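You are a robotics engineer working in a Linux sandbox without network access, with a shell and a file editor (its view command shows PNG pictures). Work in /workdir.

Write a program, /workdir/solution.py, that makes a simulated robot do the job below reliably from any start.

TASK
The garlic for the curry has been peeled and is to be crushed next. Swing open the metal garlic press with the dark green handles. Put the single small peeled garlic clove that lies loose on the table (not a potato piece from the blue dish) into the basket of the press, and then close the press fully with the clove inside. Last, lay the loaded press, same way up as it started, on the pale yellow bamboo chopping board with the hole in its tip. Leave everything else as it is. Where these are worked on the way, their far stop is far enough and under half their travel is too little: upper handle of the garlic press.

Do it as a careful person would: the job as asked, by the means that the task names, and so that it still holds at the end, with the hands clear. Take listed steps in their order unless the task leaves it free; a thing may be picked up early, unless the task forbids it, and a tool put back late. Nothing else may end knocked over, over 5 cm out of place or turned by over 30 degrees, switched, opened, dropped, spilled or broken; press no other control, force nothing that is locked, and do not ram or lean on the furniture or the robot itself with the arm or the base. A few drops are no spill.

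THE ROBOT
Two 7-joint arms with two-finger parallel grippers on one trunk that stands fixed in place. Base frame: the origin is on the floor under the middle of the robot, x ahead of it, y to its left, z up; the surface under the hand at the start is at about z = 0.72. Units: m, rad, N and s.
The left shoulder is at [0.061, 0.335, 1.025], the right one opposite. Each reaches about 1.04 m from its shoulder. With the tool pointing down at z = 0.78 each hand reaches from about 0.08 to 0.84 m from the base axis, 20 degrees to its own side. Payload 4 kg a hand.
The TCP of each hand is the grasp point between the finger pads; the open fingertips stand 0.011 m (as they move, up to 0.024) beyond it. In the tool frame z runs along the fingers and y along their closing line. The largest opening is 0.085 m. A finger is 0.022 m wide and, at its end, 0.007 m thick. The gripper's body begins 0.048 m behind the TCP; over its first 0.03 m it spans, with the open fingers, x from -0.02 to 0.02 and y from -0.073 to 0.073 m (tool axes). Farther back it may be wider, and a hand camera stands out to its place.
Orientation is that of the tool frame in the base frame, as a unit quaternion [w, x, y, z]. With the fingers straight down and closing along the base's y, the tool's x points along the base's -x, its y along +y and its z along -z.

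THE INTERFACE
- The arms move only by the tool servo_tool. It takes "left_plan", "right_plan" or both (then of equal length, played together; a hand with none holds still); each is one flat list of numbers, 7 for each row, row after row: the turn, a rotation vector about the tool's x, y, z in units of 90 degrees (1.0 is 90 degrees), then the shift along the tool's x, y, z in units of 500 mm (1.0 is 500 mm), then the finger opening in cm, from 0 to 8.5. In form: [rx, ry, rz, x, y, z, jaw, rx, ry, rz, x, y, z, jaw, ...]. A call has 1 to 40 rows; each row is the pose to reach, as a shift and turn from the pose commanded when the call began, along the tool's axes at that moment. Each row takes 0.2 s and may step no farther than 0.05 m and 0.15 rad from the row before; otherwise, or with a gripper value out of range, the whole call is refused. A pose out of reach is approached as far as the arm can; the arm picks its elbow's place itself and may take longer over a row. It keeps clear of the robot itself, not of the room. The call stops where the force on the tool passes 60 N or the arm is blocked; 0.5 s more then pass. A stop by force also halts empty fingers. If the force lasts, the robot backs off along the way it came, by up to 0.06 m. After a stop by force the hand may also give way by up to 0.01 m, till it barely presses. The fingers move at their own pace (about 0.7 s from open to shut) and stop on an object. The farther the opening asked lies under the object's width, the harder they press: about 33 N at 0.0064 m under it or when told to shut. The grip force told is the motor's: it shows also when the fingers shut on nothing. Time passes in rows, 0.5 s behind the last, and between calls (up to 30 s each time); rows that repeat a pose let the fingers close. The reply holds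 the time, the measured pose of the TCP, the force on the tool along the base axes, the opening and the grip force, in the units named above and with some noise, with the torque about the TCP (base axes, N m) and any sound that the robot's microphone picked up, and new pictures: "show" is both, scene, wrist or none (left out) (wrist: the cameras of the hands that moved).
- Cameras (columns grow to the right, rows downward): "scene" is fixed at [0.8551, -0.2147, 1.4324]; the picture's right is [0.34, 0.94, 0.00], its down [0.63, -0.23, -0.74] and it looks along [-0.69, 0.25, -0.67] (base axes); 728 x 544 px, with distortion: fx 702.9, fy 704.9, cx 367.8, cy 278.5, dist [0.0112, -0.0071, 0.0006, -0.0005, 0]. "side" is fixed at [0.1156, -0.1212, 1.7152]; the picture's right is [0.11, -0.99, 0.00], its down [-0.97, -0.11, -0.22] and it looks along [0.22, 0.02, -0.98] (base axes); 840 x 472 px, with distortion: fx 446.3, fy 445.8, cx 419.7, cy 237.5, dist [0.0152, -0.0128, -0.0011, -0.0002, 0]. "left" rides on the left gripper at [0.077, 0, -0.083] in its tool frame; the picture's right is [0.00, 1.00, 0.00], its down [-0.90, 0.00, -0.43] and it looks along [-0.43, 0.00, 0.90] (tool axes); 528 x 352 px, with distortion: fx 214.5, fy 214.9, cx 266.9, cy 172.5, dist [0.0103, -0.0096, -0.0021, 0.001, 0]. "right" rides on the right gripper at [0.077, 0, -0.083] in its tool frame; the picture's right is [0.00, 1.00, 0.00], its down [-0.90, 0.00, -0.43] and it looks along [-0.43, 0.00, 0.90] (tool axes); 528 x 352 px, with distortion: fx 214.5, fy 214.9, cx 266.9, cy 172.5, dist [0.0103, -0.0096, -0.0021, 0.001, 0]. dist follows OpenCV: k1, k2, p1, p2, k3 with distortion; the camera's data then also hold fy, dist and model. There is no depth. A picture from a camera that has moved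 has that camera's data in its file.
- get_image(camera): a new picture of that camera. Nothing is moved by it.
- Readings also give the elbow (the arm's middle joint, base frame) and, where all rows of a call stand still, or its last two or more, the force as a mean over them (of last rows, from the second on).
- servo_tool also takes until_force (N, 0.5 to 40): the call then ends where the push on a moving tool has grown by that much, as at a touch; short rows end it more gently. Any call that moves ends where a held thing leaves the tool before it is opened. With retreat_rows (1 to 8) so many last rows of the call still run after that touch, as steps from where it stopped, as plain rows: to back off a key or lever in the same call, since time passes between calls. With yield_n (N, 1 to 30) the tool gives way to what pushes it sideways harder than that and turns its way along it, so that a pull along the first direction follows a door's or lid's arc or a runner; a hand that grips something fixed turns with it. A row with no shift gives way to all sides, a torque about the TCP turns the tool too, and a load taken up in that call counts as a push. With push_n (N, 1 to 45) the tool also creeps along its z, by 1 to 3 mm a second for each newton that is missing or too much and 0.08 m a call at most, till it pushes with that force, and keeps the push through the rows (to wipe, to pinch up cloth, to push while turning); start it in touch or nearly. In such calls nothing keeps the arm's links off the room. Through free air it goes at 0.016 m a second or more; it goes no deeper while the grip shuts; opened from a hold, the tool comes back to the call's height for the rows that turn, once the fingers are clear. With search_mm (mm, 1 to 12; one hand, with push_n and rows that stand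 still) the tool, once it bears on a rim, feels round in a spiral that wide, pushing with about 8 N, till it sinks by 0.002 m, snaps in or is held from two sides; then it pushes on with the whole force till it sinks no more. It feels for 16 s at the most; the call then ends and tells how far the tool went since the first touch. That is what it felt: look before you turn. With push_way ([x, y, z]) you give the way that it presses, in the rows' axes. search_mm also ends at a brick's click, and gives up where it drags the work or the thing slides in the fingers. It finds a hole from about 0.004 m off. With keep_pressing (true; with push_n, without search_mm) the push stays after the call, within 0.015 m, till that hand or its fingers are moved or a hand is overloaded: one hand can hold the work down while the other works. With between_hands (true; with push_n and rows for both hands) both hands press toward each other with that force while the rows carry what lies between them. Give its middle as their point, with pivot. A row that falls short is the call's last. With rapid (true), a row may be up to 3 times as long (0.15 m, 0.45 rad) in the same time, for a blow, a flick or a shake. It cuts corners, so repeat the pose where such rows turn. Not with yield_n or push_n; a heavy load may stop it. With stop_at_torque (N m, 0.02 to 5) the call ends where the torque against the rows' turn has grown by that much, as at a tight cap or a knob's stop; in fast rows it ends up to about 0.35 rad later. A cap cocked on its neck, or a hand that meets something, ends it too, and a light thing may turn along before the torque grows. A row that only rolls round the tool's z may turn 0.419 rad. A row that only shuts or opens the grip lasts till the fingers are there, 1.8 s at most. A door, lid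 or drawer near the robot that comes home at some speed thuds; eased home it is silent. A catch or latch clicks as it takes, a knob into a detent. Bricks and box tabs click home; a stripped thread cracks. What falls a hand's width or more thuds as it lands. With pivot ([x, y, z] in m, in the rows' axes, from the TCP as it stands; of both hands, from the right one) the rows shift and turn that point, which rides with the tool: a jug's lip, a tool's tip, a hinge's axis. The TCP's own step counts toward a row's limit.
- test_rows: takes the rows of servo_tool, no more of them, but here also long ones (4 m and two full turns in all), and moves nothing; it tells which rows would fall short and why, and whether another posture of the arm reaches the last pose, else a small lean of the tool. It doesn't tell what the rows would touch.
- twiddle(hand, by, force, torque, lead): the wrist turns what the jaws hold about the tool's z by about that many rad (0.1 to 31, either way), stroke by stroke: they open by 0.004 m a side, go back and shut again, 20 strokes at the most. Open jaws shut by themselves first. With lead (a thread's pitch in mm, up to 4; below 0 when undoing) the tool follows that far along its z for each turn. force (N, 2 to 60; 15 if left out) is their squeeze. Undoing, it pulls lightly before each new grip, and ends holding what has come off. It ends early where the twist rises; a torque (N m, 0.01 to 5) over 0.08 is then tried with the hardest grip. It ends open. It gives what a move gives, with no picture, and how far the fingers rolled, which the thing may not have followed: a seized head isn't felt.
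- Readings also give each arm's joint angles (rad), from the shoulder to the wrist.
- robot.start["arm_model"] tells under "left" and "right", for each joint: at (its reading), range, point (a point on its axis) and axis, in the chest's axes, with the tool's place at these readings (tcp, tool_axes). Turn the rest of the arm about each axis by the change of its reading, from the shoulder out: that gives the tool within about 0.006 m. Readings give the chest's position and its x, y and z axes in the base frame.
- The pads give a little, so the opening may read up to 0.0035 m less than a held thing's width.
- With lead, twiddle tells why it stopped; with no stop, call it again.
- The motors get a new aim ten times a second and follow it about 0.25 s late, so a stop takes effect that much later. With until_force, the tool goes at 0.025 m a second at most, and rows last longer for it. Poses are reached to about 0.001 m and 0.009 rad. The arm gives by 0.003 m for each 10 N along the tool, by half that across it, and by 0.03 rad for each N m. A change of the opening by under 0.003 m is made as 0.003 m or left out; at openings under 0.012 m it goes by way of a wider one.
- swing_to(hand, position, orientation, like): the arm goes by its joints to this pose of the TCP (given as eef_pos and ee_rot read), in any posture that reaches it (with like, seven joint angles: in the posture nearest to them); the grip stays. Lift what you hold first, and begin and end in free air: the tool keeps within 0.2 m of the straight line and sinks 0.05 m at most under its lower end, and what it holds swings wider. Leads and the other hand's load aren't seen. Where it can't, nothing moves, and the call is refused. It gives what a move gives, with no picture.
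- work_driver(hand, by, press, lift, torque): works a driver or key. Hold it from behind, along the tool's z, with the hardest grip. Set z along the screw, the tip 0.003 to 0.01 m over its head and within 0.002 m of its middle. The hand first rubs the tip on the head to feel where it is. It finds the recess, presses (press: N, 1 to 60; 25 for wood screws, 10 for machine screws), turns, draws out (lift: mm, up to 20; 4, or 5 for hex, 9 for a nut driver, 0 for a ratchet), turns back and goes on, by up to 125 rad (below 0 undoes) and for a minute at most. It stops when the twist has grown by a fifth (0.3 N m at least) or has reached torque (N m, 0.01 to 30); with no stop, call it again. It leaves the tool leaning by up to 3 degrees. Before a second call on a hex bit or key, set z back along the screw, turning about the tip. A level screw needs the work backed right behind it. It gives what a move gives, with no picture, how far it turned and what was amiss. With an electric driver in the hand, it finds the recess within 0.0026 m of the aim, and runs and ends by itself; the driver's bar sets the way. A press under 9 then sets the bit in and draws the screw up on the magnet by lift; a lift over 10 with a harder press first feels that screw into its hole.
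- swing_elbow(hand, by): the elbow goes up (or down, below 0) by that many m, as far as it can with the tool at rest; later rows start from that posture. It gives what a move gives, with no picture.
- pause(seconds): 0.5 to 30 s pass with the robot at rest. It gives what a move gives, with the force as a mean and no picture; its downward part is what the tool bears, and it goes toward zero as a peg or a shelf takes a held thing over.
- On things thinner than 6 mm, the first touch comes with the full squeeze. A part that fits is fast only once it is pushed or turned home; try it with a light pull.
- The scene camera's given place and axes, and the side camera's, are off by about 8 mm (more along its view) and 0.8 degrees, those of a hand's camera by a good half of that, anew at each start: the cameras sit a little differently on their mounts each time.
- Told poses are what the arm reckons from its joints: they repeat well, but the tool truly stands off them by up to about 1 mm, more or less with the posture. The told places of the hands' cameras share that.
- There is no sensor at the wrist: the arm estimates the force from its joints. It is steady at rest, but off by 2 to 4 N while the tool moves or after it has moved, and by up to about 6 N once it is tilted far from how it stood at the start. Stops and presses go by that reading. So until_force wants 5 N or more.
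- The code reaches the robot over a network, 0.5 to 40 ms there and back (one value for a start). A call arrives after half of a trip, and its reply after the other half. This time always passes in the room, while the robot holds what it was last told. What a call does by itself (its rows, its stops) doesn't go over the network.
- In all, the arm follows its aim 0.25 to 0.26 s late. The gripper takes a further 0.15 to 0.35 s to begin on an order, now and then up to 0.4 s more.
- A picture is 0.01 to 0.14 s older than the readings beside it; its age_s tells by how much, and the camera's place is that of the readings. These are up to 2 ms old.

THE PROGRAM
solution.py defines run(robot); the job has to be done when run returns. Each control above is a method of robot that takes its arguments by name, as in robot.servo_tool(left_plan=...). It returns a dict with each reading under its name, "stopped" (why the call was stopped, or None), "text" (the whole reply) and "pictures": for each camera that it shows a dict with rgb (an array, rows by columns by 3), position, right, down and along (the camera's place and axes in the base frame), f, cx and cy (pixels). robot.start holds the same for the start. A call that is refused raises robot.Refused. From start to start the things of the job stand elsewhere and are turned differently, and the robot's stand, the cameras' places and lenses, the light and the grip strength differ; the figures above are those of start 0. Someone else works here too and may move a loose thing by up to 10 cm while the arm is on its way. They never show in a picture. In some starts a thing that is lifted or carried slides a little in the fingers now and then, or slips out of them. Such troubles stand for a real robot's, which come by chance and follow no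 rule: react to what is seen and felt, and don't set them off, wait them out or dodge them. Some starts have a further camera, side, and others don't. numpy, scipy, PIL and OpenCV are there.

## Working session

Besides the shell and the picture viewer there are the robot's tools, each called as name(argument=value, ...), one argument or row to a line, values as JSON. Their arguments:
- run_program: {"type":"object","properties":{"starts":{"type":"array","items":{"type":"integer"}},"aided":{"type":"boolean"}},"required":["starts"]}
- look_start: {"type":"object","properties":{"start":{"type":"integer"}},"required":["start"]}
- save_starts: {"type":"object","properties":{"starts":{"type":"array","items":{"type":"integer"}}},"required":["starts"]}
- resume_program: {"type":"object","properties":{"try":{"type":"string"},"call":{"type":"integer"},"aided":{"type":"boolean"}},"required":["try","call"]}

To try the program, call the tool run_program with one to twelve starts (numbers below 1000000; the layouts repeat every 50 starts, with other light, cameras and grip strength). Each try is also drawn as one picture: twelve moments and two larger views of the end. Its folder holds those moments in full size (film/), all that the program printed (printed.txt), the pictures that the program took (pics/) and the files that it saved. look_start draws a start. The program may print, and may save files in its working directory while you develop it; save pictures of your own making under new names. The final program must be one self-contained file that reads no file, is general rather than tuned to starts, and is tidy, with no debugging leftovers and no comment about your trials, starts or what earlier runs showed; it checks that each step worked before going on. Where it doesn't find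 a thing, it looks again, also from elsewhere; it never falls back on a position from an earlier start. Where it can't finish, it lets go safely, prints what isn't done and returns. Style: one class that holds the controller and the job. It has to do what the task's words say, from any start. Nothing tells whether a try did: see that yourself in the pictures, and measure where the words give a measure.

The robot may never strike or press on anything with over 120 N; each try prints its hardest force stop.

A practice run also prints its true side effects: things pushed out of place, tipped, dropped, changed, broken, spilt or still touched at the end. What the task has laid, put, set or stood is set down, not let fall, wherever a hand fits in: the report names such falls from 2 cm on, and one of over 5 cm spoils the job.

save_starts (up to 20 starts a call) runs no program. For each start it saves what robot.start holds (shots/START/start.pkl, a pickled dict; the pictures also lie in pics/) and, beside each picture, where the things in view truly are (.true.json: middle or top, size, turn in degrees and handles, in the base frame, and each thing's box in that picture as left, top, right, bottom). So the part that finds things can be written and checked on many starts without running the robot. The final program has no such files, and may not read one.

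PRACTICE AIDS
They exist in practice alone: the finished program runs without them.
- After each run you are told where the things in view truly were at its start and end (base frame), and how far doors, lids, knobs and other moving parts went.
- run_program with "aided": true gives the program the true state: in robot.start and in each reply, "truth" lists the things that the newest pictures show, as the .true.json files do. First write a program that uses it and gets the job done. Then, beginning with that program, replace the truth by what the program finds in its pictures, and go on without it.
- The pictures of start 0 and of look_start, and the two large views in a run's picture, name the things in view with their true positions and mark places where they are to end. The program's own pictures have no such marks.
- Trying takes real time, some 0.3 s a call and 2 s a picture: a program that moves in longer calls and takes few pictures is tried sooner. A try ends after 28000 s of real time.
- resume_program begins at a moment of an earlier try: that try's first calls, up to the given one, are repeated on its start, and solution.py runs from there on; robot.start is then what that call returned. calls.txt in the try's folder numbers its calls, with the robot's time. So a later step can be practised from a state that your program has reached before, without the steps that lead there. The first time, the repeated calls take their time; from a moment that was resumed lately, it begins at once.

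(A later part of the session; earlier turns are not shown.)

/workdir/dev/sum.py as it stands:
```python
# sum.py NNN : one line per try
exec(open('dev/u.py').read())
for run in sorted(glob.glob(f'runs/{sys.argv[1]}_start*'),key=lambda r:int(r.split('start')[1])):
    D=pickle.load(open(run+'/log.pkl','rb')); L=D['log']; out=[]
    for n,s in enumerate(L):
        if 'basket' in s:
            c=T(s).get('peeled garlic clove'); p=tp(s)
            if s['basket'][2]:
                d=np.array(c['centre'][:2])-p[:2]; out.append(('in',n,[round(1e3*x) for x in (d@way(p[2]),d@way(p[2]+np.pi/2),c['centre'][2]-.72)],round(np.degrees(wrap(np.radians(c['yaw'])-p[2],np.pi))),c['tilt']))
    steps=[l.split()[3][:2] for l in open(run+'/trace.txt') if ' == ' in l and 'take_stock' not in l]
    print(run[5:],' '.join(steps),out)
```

run_program(
  starts=[18,19,20,21,22,24,25,26,27,28],
  aided=true,
)

```text
start 18: the program ran to its end; ended at 237 s after 145 calls; force stops 0; side effects: none; picture: runs/035_start18/film.png
truly, at the start (base frame, m): upper handle of the garlic press middle [0.384, -0.035, 0.752], turned to -0.0 degrees (shut 0.0, open 125.0); peeled garlic clove middle [0.345, 0.109, 0.725], turned 68.0 degrees; basket of the garlic press top [0.343, -0.09, 0.726], turned 53.0 degrees; garlic press middle [0.378, -0.044, 0.738], turned 53.0 degrees; bamboo chopping board top [0.528, 0.189, 0.73], turned 90.0 degrees; piece of carrot middle [0.449, -0.304, 0.737], turned -25.0 degrees; piece of carrot middle [0.413, -0.295, 0.738], turned 109.0 degrees; peeled onion middle [0.36, 0.206, 0.749], turned 130.0 degrees; block of curry roux middle [0.412, -0.209, 0.733], turned 90.0 degrees; piece of carrot middle [0.453, -0.341, 0.738],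 turned 112.0 degrees; white dish middle [0.425, -0.325, 0.74], turned 90.0 degrees; small black dish middle [0.52, -0.185, 0.73], turned 90.0 degrees; block of curry roux middle [0.412, -0.171, 0.733], turned 90.0 degrees; piece of potato middle [0.583, -0.295, 0.735], turned -87.0 degrees; piece of carrot middle [0.393, -0.328, 0.736], turned 90.0 degrees; block of curry roux middle [0.379, -0.209, 0.733], turned 90.0 degrees
truly, at the end (base frame, m): upper handle of the garlic press middle [0.524, 0.186, 0.763], turned to -0.0 degrees (shut 0.0, open 125.0); peeled garlic clove middle [-12.53, 79.197, -99.995], turned 54.0 degrees; basket of the garlic press top [0.494, 0.247, 0.736], turned -64.0 degrees; garlic press middle [0.52, 0.195, 0.749], turned -64.0 degrees; bamboo chopping board top [0.528, 0.189, 0.73], turned 90.0 degrees; bamboo chopping board middle [0.518, 0.199, 0.725], turned 116.0 degrees; rice cooker lid middle [0.475, -0.56, 0.901], turned to -0.0 degrees (shut 0.0, open 92.0); peeled onion middle [0.36, 0.206, 0.749], turned 130.0 degrees; carrot peeling middle [0.597, 0.061, 0.743], turned 91.0 degrees; carrot peeling middle [0.59, 0.052, 0.746], turned 94.0 degrees; onion skin middle [0.596, 0.032, 0.744], turned 90.0 degrees; curry plate middle [0.755, 0.285, 0.742], turned 90.0 degrees; onion skin middle [0.58, 0.013, 0.751], turned 86.0 degrees; outer onion layer middle [0.627, 0.043, 0.751], turned 90.0 degrees; onion skin middle [0.645, 0.047, 0.737], turned 90.0 degrees; folded paper box middle [0.614, 0.0, 0.74], turned 79.0 degrees
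truly, parts that move: upper handle of the garlic press turns from 0 (shut) to 125 (open) degrees: -0 at the start, -0 to 125 on the way, -0 at the end; rice cooker lid turns from 0 (shut) to 92 (open) degrees: -0 at the start, -0 to -0 on the way, -0 at the end; rice cooker OFF key slides from 0 (shut) to 2 (open) mm: -0 at the start, -0 to -0 on the way, -0 at the end; rice cooker COOK key slides from 0 (shut) to 2 (open) mm: -0 at the start, -0 to -0 on the way, -0 at the end; rice cooker WARM key slides from 0 (shut) to 2 (open) mm: -0 at the start, -0 to -0 on the way, -0 at the end
The loaded press lies shut on the board.
calls 146 t 237.4 cpu 6

start 19: the program ran to its end; ended at 233 s after 139 calls; force stops 0; side effects: none; picture: runs/035_start19/film.png
truly, at the start (base frame, m): upper handle of the garlic press middle [0.336, -0.06, 0.752], turned to -0.0 degrees (shut 0.0, open 125.0); peeled garlic clove middle [0.322, 0.046, 0.725], turned 68.0 degrees; basket of the garlic press top [0.401, -0.04, 0.726], turned -163.0 degrees; garlic press middle [0.346, -0.057, 0.738], turned -163.0 degrees; bamboo chopping board top [0.528, 0.189, 0.73], turned 90.0 degrees; bamboo chopping board middle [0.518, 0.199, 0.725], turned 116.0 degrees; peeled onion middle [0.36, 0.206, 0.749], turned 130.0 degrees; carrot peeling middle [0.597, 0.061, 0.743], turned 91.0 degrees; carrot peeling middle [0.59, 0.052, 0.746], turned 94.0 degrees; rice cooker lid middle [0.475, -0.56, 0.901], turned to -0.0 degrees (shut 0.0, open 92.0); piece of carrot middle [0.449, -0.304, 0.737], turned -25.0 degrees; piece of carrot middle [0.413, -0.295, 0.738], turned 109.0 degrees; rice cooker COOK key middle [0.634, -0.489, 0.86], slid to -0.0 (shut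 0.0, open 0.002); piece of carrot middle [0.453, -0.341, 0.738], turned 112.0 degrees; onion skin middle [0.58, 0.013, 0.751], turned 86.0 degrees; white dish middle [0.425, -0.325, 0.74], turned 90.0 degrees
truly, at the end (base frame, m): upper handle of the garlic press middle [0.526, 0.188, 0.763], turned to -0.0 degrees (shut 0.0, open 125.0); peeled garlic clove middle [-12.53, 79.197, -99.995], turned 73.0 degrees; basket of the garlic press top [0.494, 0.248, 0.737], turned -64.0 degrees; garlic press middle [0.521, 0.196, 0.749], turned -64.0 degrees; bamboo chopping board top [0.528, 0.189, 0.73], turned 90.0 degrees; bamboo chopping board middle [0.518, 0.199, 0.725], turned 116.0 degrees; rice cooker lid middle [0.475, -0.56, 0.901], turned to -0.0 degrees (shut 0.0, open 92.0); peeled onion middle [0.36, 0.206, 0.749], turned 130.0 degrees; carrot peeling middle [0.597, 0.061, 0.743], turned 91.0 degrees; carrot peeling middle [0.59, 0.052, 0.746], turned 94.0 degrees; onion skin middle [0.596, 0.032, 0.744], turned 90.0 degrees; curry plate middle [0.755, 0.285, 0.742], turned 90.0 degrees; onion skin middle [0.58, 0.013, 0.751], turned 86.0 degrees; outer onion layer middle [0.627, 0.043, 0.751], turned 90.0 degrees; onion skin middle [0.645, 0.047, 0.737], turned 90.0 degrees; folded paper box middle [0.614, 0.0, 0.74], turned 79.0 degrees
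truly, parts that move: upper handle of the garlic press turns from 0 (shut) to 125 (open) degrees: -0 at the start, -0 to 125 on the way, -0 at the end; rice cooker lid turns from 0 (shut) to 92 (open) degrees: -0 at the start, -0 to -0 on the way, -0 at the end; rice cooker COOK key slides from 0 (shut) to 2 (open) mm: -0 at the start, -0 to -0 on the way, -0 at the end; rice cooker OFF key slides from 0 (shut) to 2 (open) mm: -0 at the start, -0 to -0 on the way, -0 at the end; rice cooker WARM key slides from 0 (shut) to 2 (open) mm: -0 at the start, -0 to -0 on the way, -0 at the end
The loaded press lies shut on the board.
calls 140 t 232.6 cpu 6

start 20: the program ran to its end; ended at 231 s after 142 calls; force stops 0; side effects: none; picture: runs/035_start20/film.png
truly, at the start (base frame, m): upper handle of the garlic press middle [0.46, -0.108, 0.752], turned to -0.0 degrees (shut 0.0, open 125.0); peeled garlic clove middle [0.416, -0.06, 0.725], turned -131.0 degrees; basket of the garlic press top [0.46, -0.04, 0.726], turned -90.0 degrees; garlic press middle [0.46, -0.098, 0.738], turned -90.0 degrees; bamboo chopping board top [0.528, 0.189, 0.73], turned 90.0 degrees; bamboo chopping board middle [0.518, 0.199, 0.725], turned 116.0 degrees; peeled onion middle [0.36, 0.206, 0.749], turned 130.0 degrees; carrot peeling middle [0.597, 0.061, 0.743], turned 91.0 degrees; carrot peeling middle [0.59, 0.052, 0.746], turned 94.0 degrees; onion skin middle [0.58, 0.013, 0.751], turned 86.0 degrees; onion skin middle [0.596, 0.032, 0.744], turned 90.0 degrees; outer onion layer middle [0.627, 0.043, 0.751], turned 90.0 degrees; onion skin middle [0.645, 0.047, 0.737], turned 90.0 degrees; folded paper box middle [0.614, 0.0, 0.74], turned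 79.0 degrees; block of curry roux middle [0.412, -0.209, 0.733], turned 90.0 degrees; block of curry roux middle [0.412, -0.171, 0.733], turned 90.0 degrees
truly, at the end (base frame, m): upper handle of the garlic press middle [0.525, 0.187, 0.763], turned to -0.0 degrees (shut 0.0, open 125.0); peeled garlic clove middle [-12.531, 79.194, -99.994], turned -102.0 degrees; basket of the garlic press top [0.495, 0.248, 0.736], turned -63.0 degrees; garlic press middle [0.521, 0.196, 0.749], turned -63.0 degrees; bamboo chopping board top [0.528, 0.189, 0.73], turned 90.0 degrees; bamboo chopping board middle [0.518, 0.199, 0.725], turned 116.0 degrees; rice cooker lid middle [0.475, -0.56, 0.901], turned to -0.0 degrees (shut 0.0, open 92.0); peeled onion middle [0.36, 0.206, 0.749], turned 130.0 degrees; carrot peeling middle [0.597, 0.061, 0.743], turned 91.0 degrees; carrot peeling middle [0.59, 0.052, 0.746], turned 94.0 degrees; onion skin middle [0.596, 0.032, 0.744], turned 90.0 degrees; curry plate middle [0.755, 0.285, 0.742], turned 90.0 degrees; onion skin middle [0.58, 0.013, 0.751], turned 86.0 degrees; outer onion layer middle [0.627, 0.043, 0.751], turned 90.0 degrees; onion skin middle [0.645, 0.047, 0.737], turned 90.0 degrees; folded paper box middle [0.614, 0.0, 0.74], turned 79.0 degrees
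truly, parts that move: upper handle of the garlic press turns from 0 (shut) to 125 (open) degrees: -0 at the start, -0 to 125 on the way, -0 at the end; rice cooker lid turns from 0 (shut) to 92 (open) degrees: -0 at the start, -0 to -0 on the way, -0 at the end; rice cooker OFF key slides from 0 (shut) to 2 (open) mm: -0 at the start, -0 to -0 on the way, -0 at the end; rice cooker COOK key slides from 0 (shut) to 2 (open) mm: -0 at the start, -0 to -0 on the way, -0 at the end
The loaded press lies shut on the board.
calls 143 t 230.7 cpu 6

start 21: the program ran to its end; ended at 257 s after 153 calls; force stops 0; side effects: none; picture: runs/035_start21/film.png
truly, at the start (base frame, m): upper handle of the garlic press middle [0.386, -0.082, 0.752], turned to -0.0 degrees (shut 0.0, open 125.0); peeled garlic clove middle [0.307, -0.166, 0.725], turned 27.0 degrees; basket of the garlic press top [0.32, -0.099, 0.726], turned 15.0 degrees; garlic press middle [0.376, -0.084, 0.738], turned 15.0 degrees; bamboo chopping board top [0.528, 0.189, 0.73], turned 90.0 degrees; rice cooker lid middle [0.475, -0.56, 0.901], turned to -0.0 degrees (shut 0.0, open 92.0); peeled onion middle [0.36, 0.206, 0.749], turned 130.0 degrees; rice cooker COOK key middle [0.634, -0.489, 0.86], slid to -0.0 (shut 0.0, open 0.002); onion skin middle [0.58, 0.013, 0.751], turned 86.0 degrees; rice cooker OFF key middle [0.634, -0.514, 0.86], slid to -0.0 (shut 0.0, open 0.002); carrot peeling middle [0.59, 0.052, 0.746], turned 94.0 degrees; bamboo chopping board middle [0.518, 0.199, 0.725], turned 116.0 degrees; piece of carrot middle [0.453, -0.341, 0.738], turned 112.0 degrees; carrot peeling middle [0.597, 0.061, 0.743], turned 91.0 degrees; piece of carrot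 middle [0.413, -0.295, 0.738], turned 109.0 degrees; piece of carrot middle [0.449, -0.304, 0.737], turned -25.0 degrees
truly, at the end (base frame, m): upper handle of the garlic press middle [0.525, 0.187, 0.763], turned to -0.0 degrees (shut 0.0, open 125.0); peeled garlic clove middle [-12.53, 79.196, -100.006], turned 72.0 degrees; basket of the garlic press top [0.495, 0.248, 0.736], turned -64.0 degrees; garlic press middle [0.521, 0.196, 0.749], turned -64.0 degrees; bamboo chopping board top [0.528, 0.189, 0.73], turned 90.0 degrees; bamboo chopping board middle [0.518, 0.199, 0.725], turned 116.0 degrees; rice cooker lid middle [0.475, -0.56, 0.901], turned to -0.0 degrees (shut 0.0, open 92.0); peeled onion middle [0.36, 0.206, 0.749], turned 130.0 degrees; carrot peeling middle [0.597, 0.061, 0.743], turned 91.0 degrees; carrot peeling middle [0.59, 0.052, 0.746], turned 94.0 degrees; onion skin middle [0.596, 0.032, 0.744], turned 90.0 degrees; curry plate middle [0.755, 0.285, 0.742], turned 90.0 degrees; onion skin middle [0.58, 0.013, 0.751], turned 86.0 degrees; outer onion layer middle [0.627, 0.043, 0.751], turned 90.0 degrees; onion skin middle [0.645, 0.047, 0.737], turned 90.0 degrees; folded paper box middle [0.614, 0.0, 0.74], turned 79.0 degrees
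truly, parts that move: upper handle of the garlic press turns from 0 (shut) to 125 (open) degrees: -0 at the start, -0 to 125 on the way, -0 at the end; rice cooker lid turns from 0 (shut) to 92 (open) degrees: -0 at the start, -0 to -0 on the way, -0 at the end; rice cooker COOK key slides from 0 (shut) to 2 (open) mm: -0 at the start, -0 to -0 on the way, -0 at the end; rice cooker OFF key slides from 0 (shut) to 2 (open) mm: -0 at the start, -0 to -0 on the way, -0 at the end
The loaded press lies shut on the board.
calls 154 t 257.3 cpu 6

start 22: the program ran to its end; ended at 804 s after 422 calls; force stops 0; side effects: none; picture: runs/035_start22/film.png
truly, at the start (base frame, m): upper handle of the garlic press middle [0.284, -0.022, 0.752], turned to -0.0 degrees (shut 0.0, open 125.0); peeled garlic clove middle [0.275, 0.057, 0.725], turned 51.0 degrees; basket of the garlic press top [0.35, -0.041, 0.726], turned 164.0 degrees; garlic press middle [0.294, -0.025, 0.738], turned 164.0 degrees; bamboo chopping board top [0.478, 0.189, 0.73], turned 90.0 degrees; dial middle [0.64, -0.185, 0.768], turned to 0.0 degrees (shut 0.0, open 355.0); small black dish middle [0.47, -0.185, 0.73], turned 90.0 degrees; piece of potato middle [0.533, -0.295, 0.735], turned -87.0 degrees; blue dish middle [0.545, -0.325, 0.743], turned 90.0 degrees; piece of potato middle [0.575, -0.311, 0.737], turned 41.0 degrees; piece of potato middle [0.516, -0.337, 0.734], turned -41.0 degrees; rice cooker COOK key middle [0.584, -0.489, 0.86], slid to -0.0 (shut 0.0, open 0.002); piece of carrot middle [0.399, -0.304, 0.737], turned -25.0 degrees; block of curry roux middle [0.362, -0.209, 0.733], turned 90.0 degrees; kitchen timer middle [0.64, -0.185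, 0.737], turned 100.0 degrees; block of curry roux middle [0.362, -0.171, 0.733], turned 90.0 degrees
truly, at the end (base frame, m): upper handle of the garlic press middle [0.475, 0.187, 0.763], turned to -0.0 degrees (shut 0.0, open 125.0); peeled garlic clove middle [-12.58, 79.197, -99.995], turned 65.0 degrees; basket of the garlic press top [0.445, 0.248, 0.736], turned -64.0 degrees; garlic press middle [0.471, 0.197, 0.749], turned -64.0 degrees; bamboo chopping board top [0.478, 0.189, 0.73], turned 90.0 degrees; rice cooker lid middle [0.425, -0.56, 0.901], turned to -0.0 degrees (shut 0.0, open 92.0); onion skin middle [0.53, 0.013, 0.751], turned 86.0 degrees; carrot peeling middle [0.54, 0.052, 0.746], turned 94.0 degrees; onion skin middle [0.546, 0.032, 0.744], turned 90.0 degrees; carrot peeling middle [0.547, 0.061, 0.743], turned 91.0 degrees; outer onion layer middle [0.577, 0.043, 0.751], turned 90.0 degrees; onion end middle [0.529, -0.04, 0.726], turned 110.0 degrees; peeled onion middle [0.31, 0.206, 0.749], turned 130.0 degrees; folded paper box middle [0.564, 0.0, 0.74], turned 79.0 degrees; block of curry roux middle [0.362, -0.171, 0.733], turned 90.0 degrees; block of curry roux middle [0.329, -0.171, 0.733], turned 90.0 degrees
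truly, parts that move: upper handle of the garlic press turns from 0 (shut) to 125 (open) degrees: -0 at the start, -0 to 125 on the way, -0 at the end; dial turns from 0 (shut) to 355 (open) degrees: 0 at the start, 0 to 0 on the way, 0 at the end; rice cooker COOK key slides from 0 (shut) to 2 (open) mm: -0 at the start, -0 to -0 on the way, -0 at the end; rice cooker lid turns from 0 (shut) to 92 (open) degrees: -0 at the start, -0 to -0 on the way, -0 at the end; rice cooker OFF key slides from 0 (shut) to 2 (open) mm: -0 at the start, -0 to -0 on the way, -0 at the end; rice cooker WARM key slides from 0 (shut) to 2 (open) mm: -0 at the start, -0 to -0 on the way, -0 at the end; rice cooker MENU key slides from 0 (shut) to 2 (open) mm: -0 at the start, -0 to -0 on the way, -0 at the end
While checking the press: the press is nowhere to be seen.
While checking the press: the press is nowhere to be seen.
While checking the press: the press is nowhere to be seen.
While checking the press: the press is nowhere to be seen.
While checking the press: the press is nowhere to be seen.
While checking the press: the press is nowhere to be seen.
While checking the press: the press is nowhere to be seen.
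While checking the press: the press is nowhere to be seen.
Not done: checking the press and what follows it.
calls 423 t 804.1 cpu 39

start 24: the program ran to its end; ended at 267 s after 163 calls; force stops 0; side effects: none; picture: runs/035_start24/film.png
truly, at the start (base frame, m): upper handle of the garlic press middle [0.344, -0.022, 0.752], turned to -0.0 degrees (shut 0.0, open 125.0); peeled garlic clove middle [0.344, 0.144, 0.725], turned 87.0 degrees; basket of the garlic press top [0.406, 0.007, 0.726], turned -155.0 degrees; garlic press middle [0.353, -0.017, 0.738], turned -155.0 degrees; bamboo chopping board top [0.529, 0.239, 0.73], turned 90.0 degrees; small black dish middle [0.52, -0.135, 0.73], turned 90.0 degrees; dial middle [0.69, -0.135, 0.768], turned to 0.0 degrees (shut 0.0, open 355.0); piece of potato middle [0.583, -0.245, 0.735], turned -87.0 degrees; block of curry roux middle [0.411, -0.159, 0.733], turned 90.0 degrees; block of curry roux middle [0.411, -0.121, 0.733], turned 90.0 degrees; piece of carrot middle [0.449, -0.254, 0.737], turned -25.0 degrees; piece of carrot middle [0.413, -0.246, 0.738], turned 109.0 degrees; blue dish middle [0.595, -0.275, 0.743], turned 90.0 degrees; piece of potato middle [0.566, -0.288, 0.734], turned -41.0 degrees; block of curry roux middle [0.378, -0.159, 0.733], turned 90.0 degrees; roux tray middle [0.395, -0.14, 0.73], turned 90.0 degrees
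truly, at the end (base frame, m): upper handle of the garlic press middle [0.526, 0.237, 0.763], turned to -0.0 degrees (shut 0.0, open 125.0); peeled garlic clove middle [-12.499, 79.252, -99.995], turned 65.0 degrees; basket of the garlic press top [0.495, 0.298, 0.737], turned -64.0 degrees; garlic press middle [0.521, 0.246, 0.749], turned -64.0 degrees; bamboo chopping board top [0.529, 0.239, 0.73], turned 90.0 degrees; bamboo chopping board middle [0.519, 0.249, 0.725], turned 116.0 degrees; rice cooker lid middle [0.475, -0.51, 0.901], turned to -0.0 degrees (shut 0.0, open 92.0); peeled onion middle [0.36, 0.256, 0.749], turned 130.0 degrees; carrot peeling middle [0.597, 0.111, 0.743], turned 91.0 degrees; carrot peeling middle [0.59, 0.102, 0.746], turned 94.0 degrees; onion skin middle [0.596, 0.082, 0.744], turned 90.0 degrees; curry plate middle [0.755, 0.335, 0.742], turned 90.0 degrees; onion skin middle [0.58, 0.062, 0.751], turned 86.0 degrees; outer onion layer middle [0.627, 0.093, 0.751], turned 90.0 degrees; onion skin middle [0.645, 0.096, 0.737], turned 90.0 degrees; folded paper box middle [0.614, 0.05, 0.74], turned 79.0 degrees
truly, parts that move: upper handle of the garlic press turns from 0 (shut) to 125 (open) degrees: -0 at the start, -0 to 125 on the way, -0 at the end; dial turns from 0 (shut) to 355 (open) degrees: 0 at the start, 0 to 0 on the way, 0 at the end; rice cooker lid turns from 0 (shut) to 92 (open) degrees: -0 at the start, -0 to -0 on the way, -0 at the end; rice cooker WARM key slides from 0 (shut) to 2 (open) mm: -0 at the start, -0 to -0 on the way, -0 at the end; rice cooker OFF key slides from 0 (shut) to 2 (open) mm: -0 at the start, -0 to -0 on the way, -0 at the end; rice cooker MENU key slides from 0 (shut) to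 2 (open) mm: -0 at the start, -0 to -0 on the way, -0 at the end; rice cooker COOK key slides from 0 (shut) to 2 (open) mm: -0 at the start, -0 to -0 on the way, -0 at the end
While laying the press on the board: the arm stopped (stopped in row 5 (left hand): the held thing left the tool; the commanded pose is now the measured one).
The loaded press lies shut on the board.
calls 164 t 267.4 cpu 7

start 25: the program ran to its end; ended at 255 s after 161 calls; force stops 0; side effects: none; picture: runs/035_start25/film.png
truly, at the start (base frame, m): upper handle of the garlic press middle [0.44, -0.085, 0.752], turned to -0.0 degrees (shut 0.0, open 125.0); peeled garlic clove middle [0.341, 0.06, 0.725], turned -89.0 degrees; basket of the garlic press top [0.375, -0.106, 0.726], turned 18.0 degrees; garlic press middle [0.43, -0.088, 0.738], turned 18.0 degrees; bamboo chopping board top [0.529, 0.139, 0.73], turned 90.0 degrees; peeled onion middle [0.36, 0.156, 0.749], turned 130.0 degrees; bamboo chopping board middle [0.519, 0.149, 0.725], turned 116.0 degrees; carrot peeling middle [0.59, 0.002, 0.746], turned 94.0 degrees; carrot peeling middle [0.597, 0.011, 0.743], turned 91.0 degrees; onion skin middle [0.58, -0.038, 0.751], turned 86.0 degrees; onion skin middle [0.596, -0.018, 0.744], turned 90.0 degrees; block of curry roux middle [0.378, -0.259, 0.733], turned 90.0 degrees; block of curry roux middle [0.411, -0.259, 0.733], turned 90.0 degrees; block of curry roux middle [0.378, -0.221, 0.733], turned 90.0 degrees; block of curry roux middle [0.411, -0.221, 0.733], turned 90.0 degrees; outer onion layer middle [0.627, -0.007, 0.751], turned 90.0 degrees
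truly, at the end (base frame, m): upper handle of the garlic press middle [0.525, 0.136, 0.763], turned to -0.0 degrees (shut 0.0, open 125.0); peeled garlic clove middle [-12.501, 79.148, -99.995], turned -115.0 degrees; basket of the garlic press top [0.495, 0.197, 0.736], turned -63.0 degrees; garlic press middle [0.521, 0.145, 0.749], turned -63.0 degrees; bamboo chopping board top [0.529, 0.139, 0.73], turned 90.0 degrees; bamboo chopping board middle [0.519, 0.149, 0.725], turned 116.0 degrees; rice cooker lid middle [0.475, -0.61, 0.901], turned to -0.0 degrees (shut 0.0, open 92.0); peeled onion middle [0.36, 0.156, 0.749], turned 130.0 degrees; carrot peeling middle [0.597, 0.011, 0.743], turned 91.0 degrees; carrot peeling middle [0.59, 0.002, 0.746], turned 94.0 degrees; onion skin middle [0.596, -0.018, 0.744], turned 90.0 degrees; onion skin middle [0.58, -0.038, 0.751], turned 86.0 degrees; curry plate middle [0.755, 0.235, 0.742], turned 90.0 degrees; outer onion layer middle [0.627, -0.007, 0.751], turned 90.0 degrees; onion skin middle [0.645, -0.004, 0.737], turned 90.0 degrees; folded paper box middle [0.614, -0.05, 0.74], turned 79.0 degrees
truly, parts that move: upper handle of the garlic press turns from 0 (shut) to 125 (open) degrees: -0 at the start, -0 to 125 on the way, -0 at the end; rice cooker lid turns from 0 (shut) to 92 (open) degrees: -0 at the start, -0 to -0 on the way, -0 at the end; rice cooker COOK key slides from 0 (shut) to 2 (open) mm: -0 at the start, -0 to -0 on the way, -0 at the end; rice cooker OFF key slides from 0 (shut) to 2 (open) mm: -0 at the start, -0 to -0 on the way, -0 at the end
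While laying the press on the board: the press is not where it was.
The loaded press lies shut on the board.
calls 162 t 255.0 cpu 7

start 26: the program ran to its end; ended at 270 s after 163 calls; force stops 0; side effects: none; picture: runs/035_start26/film.png
truly, at the start (base frame, m): upper handle of the garlic press middle [0.4, -0.066, 0.752], turned to -0.0 degrees (shut 0.0, open 125.0); peeled garlic clove middle [0.399, 0.045, 0.725], turned -131.0 degrees; basket of the garlic press top [0.463, -0.092, 0.726], turned 158.0 degrees; garlic press middle [0.409, -0.07, 0.738], turned 158.0 degrees; bamboo chopping board top [0.529, 0.189, 0.73], turned 90.0 degrees; small black dish middle [0.52, -0.185, 0.73], turned 90.0 degrees; block of curry roux middle [0.411, -0.209, 0.733], turned 90.0 degrees; block of curry roux middle [0.411, -0.171, 0.733], turned 90.0 degrees; dial middle [0.69, -0.185, 0.768], turned to 0.0 degrees (shut 0.0, open 355.0); piece of carrot middle [0.449, -0.304, 0.737], turned -25.0 degrees; piece of potato middle [0.583, -0.295, 0.735], turned -87.0 degrees; roux tray middle [0.395, -0.19, 0.73], turned 90.0 degrees; block of curry roux middle [0.378, -0.209, 0.733], turned 90.0 degrees; block of curry roux middle [0.378, -0.171, 0.733], turned 90.0 degrees; piece of carrot middle [0.413, -0.296, 0.738], turned 109.0 degrees; blue dish middle [0.595, -0.325, 0.743], turned 90.0 degrees
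truly, at the end (base frame, m): upper handle of the garlic press middle [0.525, 0.186, 0.763], turned to -0.0 degrees (shut 0.0, open 125.0); peeled garlic clove middle [-12.501, 79.198, -100.005], turned -102.0 degrees; basket of the garlic press top [0.496, 0.247, 0.736], turned -64.0 degrees; garlic press middle [0.521, 0.195, 0.749], turned -64.0 degrees; bamboo chopping board top [0.529, 0.189, 0.73], turned 90.0 degrees; bamboo chopping board middle [0.519, 0.199, 0.725], turned 116.0 degrees; rice cooker lid middle [0.475, -0.56, 0.901], turned to -0.0 degrees (shut 0.0, open 92.0); peeled onion middle [0.36, 0.206, 0.749], turned 130.0 degrees; carrot peeling middle [0.597, 0.061, 0.743], turned 91.0 degrees; carrot peeling middle [0.59, 0.052, 0.746], turned 94.0 degrees; onion skin middle [0.596, 0.032, 0.744], turned 90.0 degrees; curry plate middle [0.755, 0.285, 0.742], turned 90.0 degrees; onion skin middle [0.58, 0.012, 0.751], turned 86.0 degrees; outer onion layer middle [0.627, 0.043, 0.751], turned 90.0 degrees; onion skin middle [0.645, 0.046, 0.737], turned 90.0 degrees; folded paper box middle [0.614, 0.0, 0.74], turned 79.0 degrees
truly, parts that move: upper handle of the garlic press turns from 0 (shut) to 125 (open) degrees: -0 at the start, -0 to 125 on the way, -0 at the end; dial turns from 0 (shut) to 355 (open) degrees: 0 at the start, 0 to 0 on the way, 0 at the end; rice cooker lid turns from 0 (shut) to 92 (open) degrees: -0 at the start, -0 to -0 on the way, -0 at the end; rice cooker OFF key slides from 0 (shut) to 2 (open) mm: -0 at the start, -0 to -0 on the way, -0 at the end; rice cooker COOK key slides from 0 (shut) to 2 (open) mm: -0 at the start, -0 to -0 on the way, -0 at the end; rice cooker WARM key slides from 0 (shut)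 to 2 (open) mm: -0 at the start, -0 to -0 on the way, -0 at the end
While laying the press on the board: the arm stopped (stopped in row 6 (left hand): the held thing left the tool; the commanded pose is now the measured one).
The loaded press lies shut on the board.
calls 164 t 269.9 cpu 7

start 27: the program ran to its end; ended at 248 s after 144 calls; force stops 0; side effects: none; picture: runs/035_start27/film.png
truly, at the start (base frame, m): upper handle of the garlic press middle [0.495, -0.099, 0.752], turned to -0.0 degrees (shut 0.0, open 125.0); peeled garlic clove middle [0.526, -0.017, 0.725], turned 36.0 degrees; basket of the garlic press top [0.427, -0.105, 0.726], turned 5.0 degrees; garlic press middle [0.485, -0.1, 0.738], turned 5.0 degrees; bamboo chopping board top [0.578, 0.189, 0.73], turned 90.0 degrees; peeled onion middle [0.41, 0.207, 0.749], turned 130.0 degrees; block of curry roux middle [0.429, -0.209, 0.733], turned 90.0 degrees; block of curry roux middle [0.429, -0.171, 0.733], turned 90.0 degrees; block of curry roux middle [0.462, -0.209, 0.733], turned 90.0 degrees; block of curry roux middle [0.462, -0.171, 0.733], turned 90.0 degrees; piece of carrot middle [0.463, -0.295, 0.738], turned 109.0 degrees; roux tray middle [0.445, -0.19, 0.73], turned 90.0 degrees; piece of carrot middle [0.443, -0.328, 0.736], turned 90.0 degrees; piece of carrot middle [0.499, -0.304, 0.737], turned -25.0 degrees; white dish middle [0.475, -0.325, 0.74], turned 90.0 degrees; bamboo chopping board middle [0.568, 0.199, 0.725], turned 116.0 degrees
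truly, at the end (base frame, m): upper handle of the garlic press middle [0.575, 0.187, 0.763], turned to -0.0 degrees (shut 0.0, open 125.0); peeled garlic clove middle [-12.481, 79.197, -99.995], turned 80.0 degrees; basket of the garlic press top [0.545, 0.248, 0.736], turned -64.0 degrees; garlic press middle [0.571, 0.196, 0.749], turned -64.0 degrees; bamboo chopping board top [0.578, 0.189, 0.73], turned 90.0 degrees; bamboo chopping board middle [0.568, 0.199, 0.725], turned 116.0 degrees; peeled onion middle [0.41, 0.207, 0.749], turned 130.0 degrees; rice cooker lid middle [0.525, -0.56, 0.901], turned to -0.0 degrees (shut 0.0, open 92.0); carrot peeling middle [0.647, 0.061, 0.743], turned 91.0 degrees; carrot peeling middle [0.64, 0.052, 0.746], turned 94.0 degrees; onion skin middle [0.646, 0.032, 0.744], turned 90.0 degrees; curry plate middle [0.805, 0.285, 0.742], turned 90.0 degrees; onion skin middle [0.63, 0.013, 0.751], turned 86.0 degrees; outer onion layer middle [0.677, 0.043, 0.751], turned 90.0 degrees; onion skin middle [0.695, 0.047, 0.737], turned 90.0 degrees; folded paper box middle [0.664, 0.0, 0.74], turned 79.0 degrees
truly, parts that move: upper handle of the garlic press turns from 0 (shut) to 125 (open) degrees: -0 at the start, -0 to 125 on the way, -0 at the end; rice cooker lid turns from 0 (shut) to 92 (open) degrees: -0 at the start, -0 to -0 on the way, -0 at the end; rice cooker OFF key slides from 0 (shut) to 2 (open) mm: -0 at the start, -0 to -0 on the way, -0 at the end
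The loaded press lies shut on the board.
calls 145 t 248.3 cpu 6

start 28: the program ran to its end; ended at 243 s after 145 calls; force stops 0; side effects: none; picture: runs/035_start28/film.png
truly, at the start (base frame, m): upper handle of the garlic press middle [0.44, -0.086, 0.752], turned to -0.0 degrees (shut 0.0, open 125.0); peeled garlic clove middle [0.378, 0.056, 0.725], turned -20.0 degrees; basket of the garlic press top [0.379, -0.055, 0.726], turned -27.0 degrees; garlic press middle [0.431, -0.081, 0.738], turned -27.0 degrees; bamboo chopping board top [0.579, 0.139, 0.73], turned 90.0 degrees; peeled onion middle [0.41, 0.156, 0.749], turned 130.0 degrees; block of curry roux middle [0.428, -0.221, 0.733], turned 90.0 degrees; block of curry roux middle [0.461, -0.221, 0.733], turned 90.0 degrees; block of curry roux middle [0.428, -0.259, 0.733], turned 90.0 degrees; block of curry roux middle [0.461, -0.259, 0.733], turned 90.0 degrees; roux tray middle [0.445, -0.24, 0.73], turned 90.0 degrees; bamboo chopping board middle [0.569, 0.149, 0.725], turned 116.0 degrees; piece of carrot middle [0.463, -0.346, 0.738], turned 109.0 degrees; small black dish middle [0.57, -0.235, 0.73], turned 90.0 degrees; piece of carrot middle [0.499, -0.354, 0.737], turned -25.0 degrees; piece of carrot middle [0.443, -0.378, 0.736], turned 90.0 degrees
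truly, at the end (base frame, m): upper handle of the garlic press middle [0.575, 0.137, 0.763], turned to -0.0 degrees (shut 0.0, open 125.0); peeled garlic clove middle [-12.45, 79.152, -99.995], turned 86.0 degrees; basket of the garlic press top [0.545, 0.198, 0.736], turned -64.0 degrees; garlic press middle [0.571, 0.146, 0.749], turned -64.0 degrees; bamboo chopping board top [0.579, 0.139, 0.73], turned 90.0 degrees; bamboo chopping board middle [0.569, 0.149, 0.725], turned 116.0 degrees; peeled onion middle [0.41, 0.156, 0.749], turned 130.0 degrees; carrot peeling middle [0.647, 0.011, 0.743], turned 91.0 degrees; carrot peeling middle [0.64, 0.002, 0.746], turned 94.0 degrees; rice cooker lid middle [0.525, -0.61, 0.901], turned to -0.0 degrees (shut 0.0, open 92.0); onion skin middle [0.646, -0.018, 0.744], turned 90.0 degrees; curry plate middle [0.805, 0.235, 0.742], turned 90.0 degrees; onion skin middle [0.63, -0.038, 0.751], turned 86.0 degrees; outer onion layer middle [0.677, -0.007, 0.751], turned 90.0 degrees; onion skin middle [0.695, -0.004, 0.737], turned 90.0 degrees; folded paper box middle [0.664, -0.05, 0.74], turned 79.0 degrees
truly, parts that move: upper handle of the garlic press turns from 0 (shut) to 125 (open) degrees: -0 at the start, -0 to 125 on the way, -0 at the end; rice cooker lid turns from 0 (shut) to 92 (open) degrees: -0 at the start, -0 to -0 on the way, -0 at the end; rice cooker COOK key slides from 0 (shut) to 2 (open) mm: -0 at the start, -0 to -0 on the way, -0 at the end; rice cooker OFF key slides from 0 (shut) to 2 (open) mm: -0 at the start, -0 to -0 on the way, -0 at the end
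The loaded press lies shut on the board.
calls 146 t 243.2 cpu 6
```

```bash
cd /workdir && python3 dev/sum.py 035; cat dev/u.py dev/t7.py; grep -n "lay_on_board" -A22 runs/035_start22/trace.txt | cut -c1-170 | head -50
```

```text
035_start18 su op op lo cl cr la le [('in', 85, [31, 2, 11], -16, 7)]
035_start19 su op op lo cl cr la le [('in', 81, [29, 6, 11], -3, 4)]
035_start20 su op op lo cl cr la le [('in', 82, [28, 3, 11], 4, 7)]
035_start21 su op op lo cl cr la le [('in', 91, [30, -6, 11], -3, 135)]
035_start22 su op op lo cl cr la le le le le le le le le le [('in', 83, [31, 6, 11], -10, 7)]
035_start24 su op op lo cl cr la le la le [('in', 81, [28, 2, 11], -5, 7)]
035_start25 su op op lo cl cr la le la le [('in', 85, [25, 3, 11], -1, 7)]
035_start26 su op op lo cl cr la le la le [('in', 81, [29, 8, 12], 9, 118)]
035_start27 su op op lo cl cr la le [('in', 86, [29, -6, 11], 7, 7)]
035_start28 su op op lo cl cr la le [('in', 85, [31, -5, 11], 15, 7)]
import sys,pickle,time,glob,json
exec(open('src/main.py').read())
np.set_printoptions(precision=1,suppress=True,linewidth=200)
class Fake:
    def __init__(s,start): s.start=start
def T(s): 
    d={}
    for t in s.get('truth',[]): d.setdefault(t['name'],{}).update(t)
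    return d
def tp(s):
    t=T(s)
    if 'upper handle of the garlic press' not in t or 'garlic press' not in t: return None
    H=t['upper handle of the garlic press']; u=np.array(H['handles'][0])-H['pivot']
    yaw=np.arctan2(u[1],u[0]) if H['now']<40 else np.arctan2(-u[1],-u[0]) if H['now']>120 else np.radians(t['garlic press']['yaw'])
    return np.array([*H['pivot'][:2],yaw,np.radians(H['now'])])
def tc(s):
    c=T(s).get('peeled garlic clove'); return None if not c else np.r_[c['centre'][:2],np.radians(c['yaw'])]
def tb(s):
    c=T(s).get('bamboo chopping board'); return None if not c or 'top' not in c else np.r_[np.array(c['top'][:2])-[.009,.002],np.radians(116)]
def err(p,t,per=2*np.pi):
    if p is None or t is None: return None
    d=p[:2]-t[:2]; return np.array([1e3*d@way(t[2]),1e3*d@way(t[2]+np.pi/2),np.degrees(wrap(p[2]-t[2],per)),*np.degrees(p[3:]-t[3:])])
def shot(n):
    s=pickle.load(open(f'shots/{n}/start.pkl','rb')); s['truth']=[]
    for f in glob.glob(f'shots/{n}/pics/*.true.json'): s['truth']+=json.load(open(f))['things']
    return s
def load(run):
    L=pickle.load(open(f'{run}/log.pkl','rb')); mount=None
    if isinstance(L,dict): L,mount=L['log'],L['mount']
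    L=[s for s in L if 'left' in s.get('pictures',{})]
    j=GarlicPressJob(Fake(L[0]))
    if mount is not None: j.mount=mount
    else:
        c=[j.make_view(s) for s in L if s['left_gripper_width']>.084][:4] or [j.make_view(shot(0))]
        j.calibrate_by_fingers(c)
    return j,L,[j.make_view(s) for s in L]
# t7.py run n... : draw true press (green) and follow_press result (blue) -> /tmp/t.png
exec(open('dev/u.py').read())
run=sys.argv[1]; D=pickle.load(open(run+'/log.pkl','rb')); L=D['log']; j=GarlicPressJob(Fake(L[0])); j.mount=D['mount']; j.board=tb(L[0])
ims=[]
for n in map(int,sys.argv[2:]):
    s=L[n]; v=j.make_view(s); k=n
    while tp(L[k]) is None: k-=1
    t=tp(L[k]); j.press=t.copy(); p=j.see_press([v]) if j.reply and s["left_eef_pos"][2]>.95 else j.follow_press(v); print(n,err(p,t),j.fit_press(v,t)[0])
    im=cv2.resize(s['pictures']['left']['rgb'],None,fx=2,fy=2,interpolation=cv2.INTER_CUBIC)
    for q,col in ((t,(0,255,0)),(p,(0,128,255))):
        if q is None: continue
        px=j.project(v,j.press_parts(q,j.floor_under(q)))
        for x,y in j.outline_points(px,j.silhouette(v,px)): cv2.circle(im,(int(2*x+.5),int(2*y+.5)),1,col,-1)
    ims.append(im)
cv2.imwrite('/tmp/t.png',np.vstack(ims)[...,::-1])
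58:112 199.1 == lay_on_board
59-115 203.9    see_board -> [0.4736, 0.1889, 2.0278] w 0.034 F [0.7, 0.3, 1.3] hand [0.4734, 0.1884, 0.2502, 2.2009, 0.0009] 
60-118 207.5    follow_press -> [0.3726, 0.1115, 4.4362, 0.0] w 0.034 F [0.4, -0.9, 0.8] hand [0.3443, 0.0144, 0.1502, 1.2998, 0.0048] 
61-120 208.9    follow_press -> [0.3688, 0.1123, 4.4622, 0.0] w 0.034 F [-1.1, 0.1, -0.5] hand [0.3449, 0.0136, 0.0803, 1.2998, 0.0048] 
62-123 212.4    follow_press -> [0.3698, 0.1118, 4.4533, 0.0] w 0.034 F [0.4, -0.5, 1.5] hand [0.3428, 0.0141, 0.0269, 1.3214, -0.0032] 
63-124 213.8    grasp -> None w 0.0231 F [0.6, -0.5, 2.0] hand [0.3435, 0.0134, 0.0274, 1.3214, -0.0016] 
64-126 215.7    press_sag -> -0.0008348643209918558 w 0.0231 F [-1.3, -0.5, -1.9] hand [0.3698, 0.0158, 0.0669, 1.3214, -0.0028] 
65-128 217.6    press_sag -> -0.0010884450491842265 w 0.0231 F [0.8, -0.5, -1.8] hand [0.4106, 0.0161, 0.0679, 1.5595, 0.0014] 
66-130 219.1    press_sag -> -0.0010423448208209743 w 0.0231 F [1.1, 0.8, -1.1] hand [0.4106, 0.0175, 0.0672, 2.0216, -0.0011] 
67-132 220.7    press_sag -> 0.00180995994366593 w 0.0228 F [-0.7, -0.3, 0.0] hand [0.4326, 0.0712, 0.0677, 2.0288, 0.0017] 
68-134 222.3    press_sag -> 0.0018763174513719907 w 0.0228 F [-1.2, -2.5, -0.8] hand [0.4552, 0.1268, 0.0673, 2.0288, 0.0017] 
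69-136 223.9    press_sag -> 0.0019487248647475156 w 0.0228 F [1.1, -0.8, -1.8] hand [0.4777, 0.1802, 0.0673, 2.0288, -0.0011] 
70-136 223.9    carry -> None w 0.0228 F [1.1, -0.8, -1.8] hand [0.4777, 0.1802, 0.0673, 2.0288, -0.0011] 
71-137 223.9    see_board -> [0.4736, 0.1876, 2.1488] w 0.0228 F [1.1, -0.8, -1.8] hand [0.4777, 0.1802, 0.0673, 2.0288, -0.0011] 
72-139 227.8    set_down -> None w 0.0343 F [0.8, -0.8, 0.5] hand [0.4783, 0.1802, 0.0434, 2.0316, -0.0083] 
73-140 229.4 == take_stock
74-144 237.2    see_press -> None w 0.0343 F [-0.1, -1.2, -0.7] hand [0.48, 0.2446, 0.2507, 3.6015, 0.0015] 
75-147 242.9    see_press -> None w 0.0343 F [0.1, -1.1, -0.3] hand [0.4326, 0.2715, 0.2502, 2.1991, -0.0009] 
76-150 249.3    see_press -> None w 0.0343 F [-0.2, -0.9, -0.4] hand [0.4324, 0.3115, 0.2505, 0.696, 0.0007] 
77-153 259.9    see_press -> None w 0.0343 F [0.0, 0.1, 1.4] hand [0.4727, 0.2318, 0.2502, 3.5995, 0.0045] 
78-156 267.5    see_press -> None w 0.0343 F [0.9, -1.4, 0.5] hand [0.36, 0.2601, 0.26, 1.6047, 0.0014] 
79-159 270.8    see_press -> None w 0.0343 F [0.7, -1.0, 1.8] hand [0.5197, 0.2202, 0.2602, 1.6047, -0.0041] 
80-162 274.5    see_press -> None w 0.0343 F [0.7, -0.4, 0.9] hand [0.5002, -0.0201, 0.26, 1.6019, -0.0014] 
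```

```bash
cd /workdir && python3 dev/t7.py runs/035_start22 144 147
```

```text
144 None 0.1922033492218702
147 None 0.02513883322772159
```

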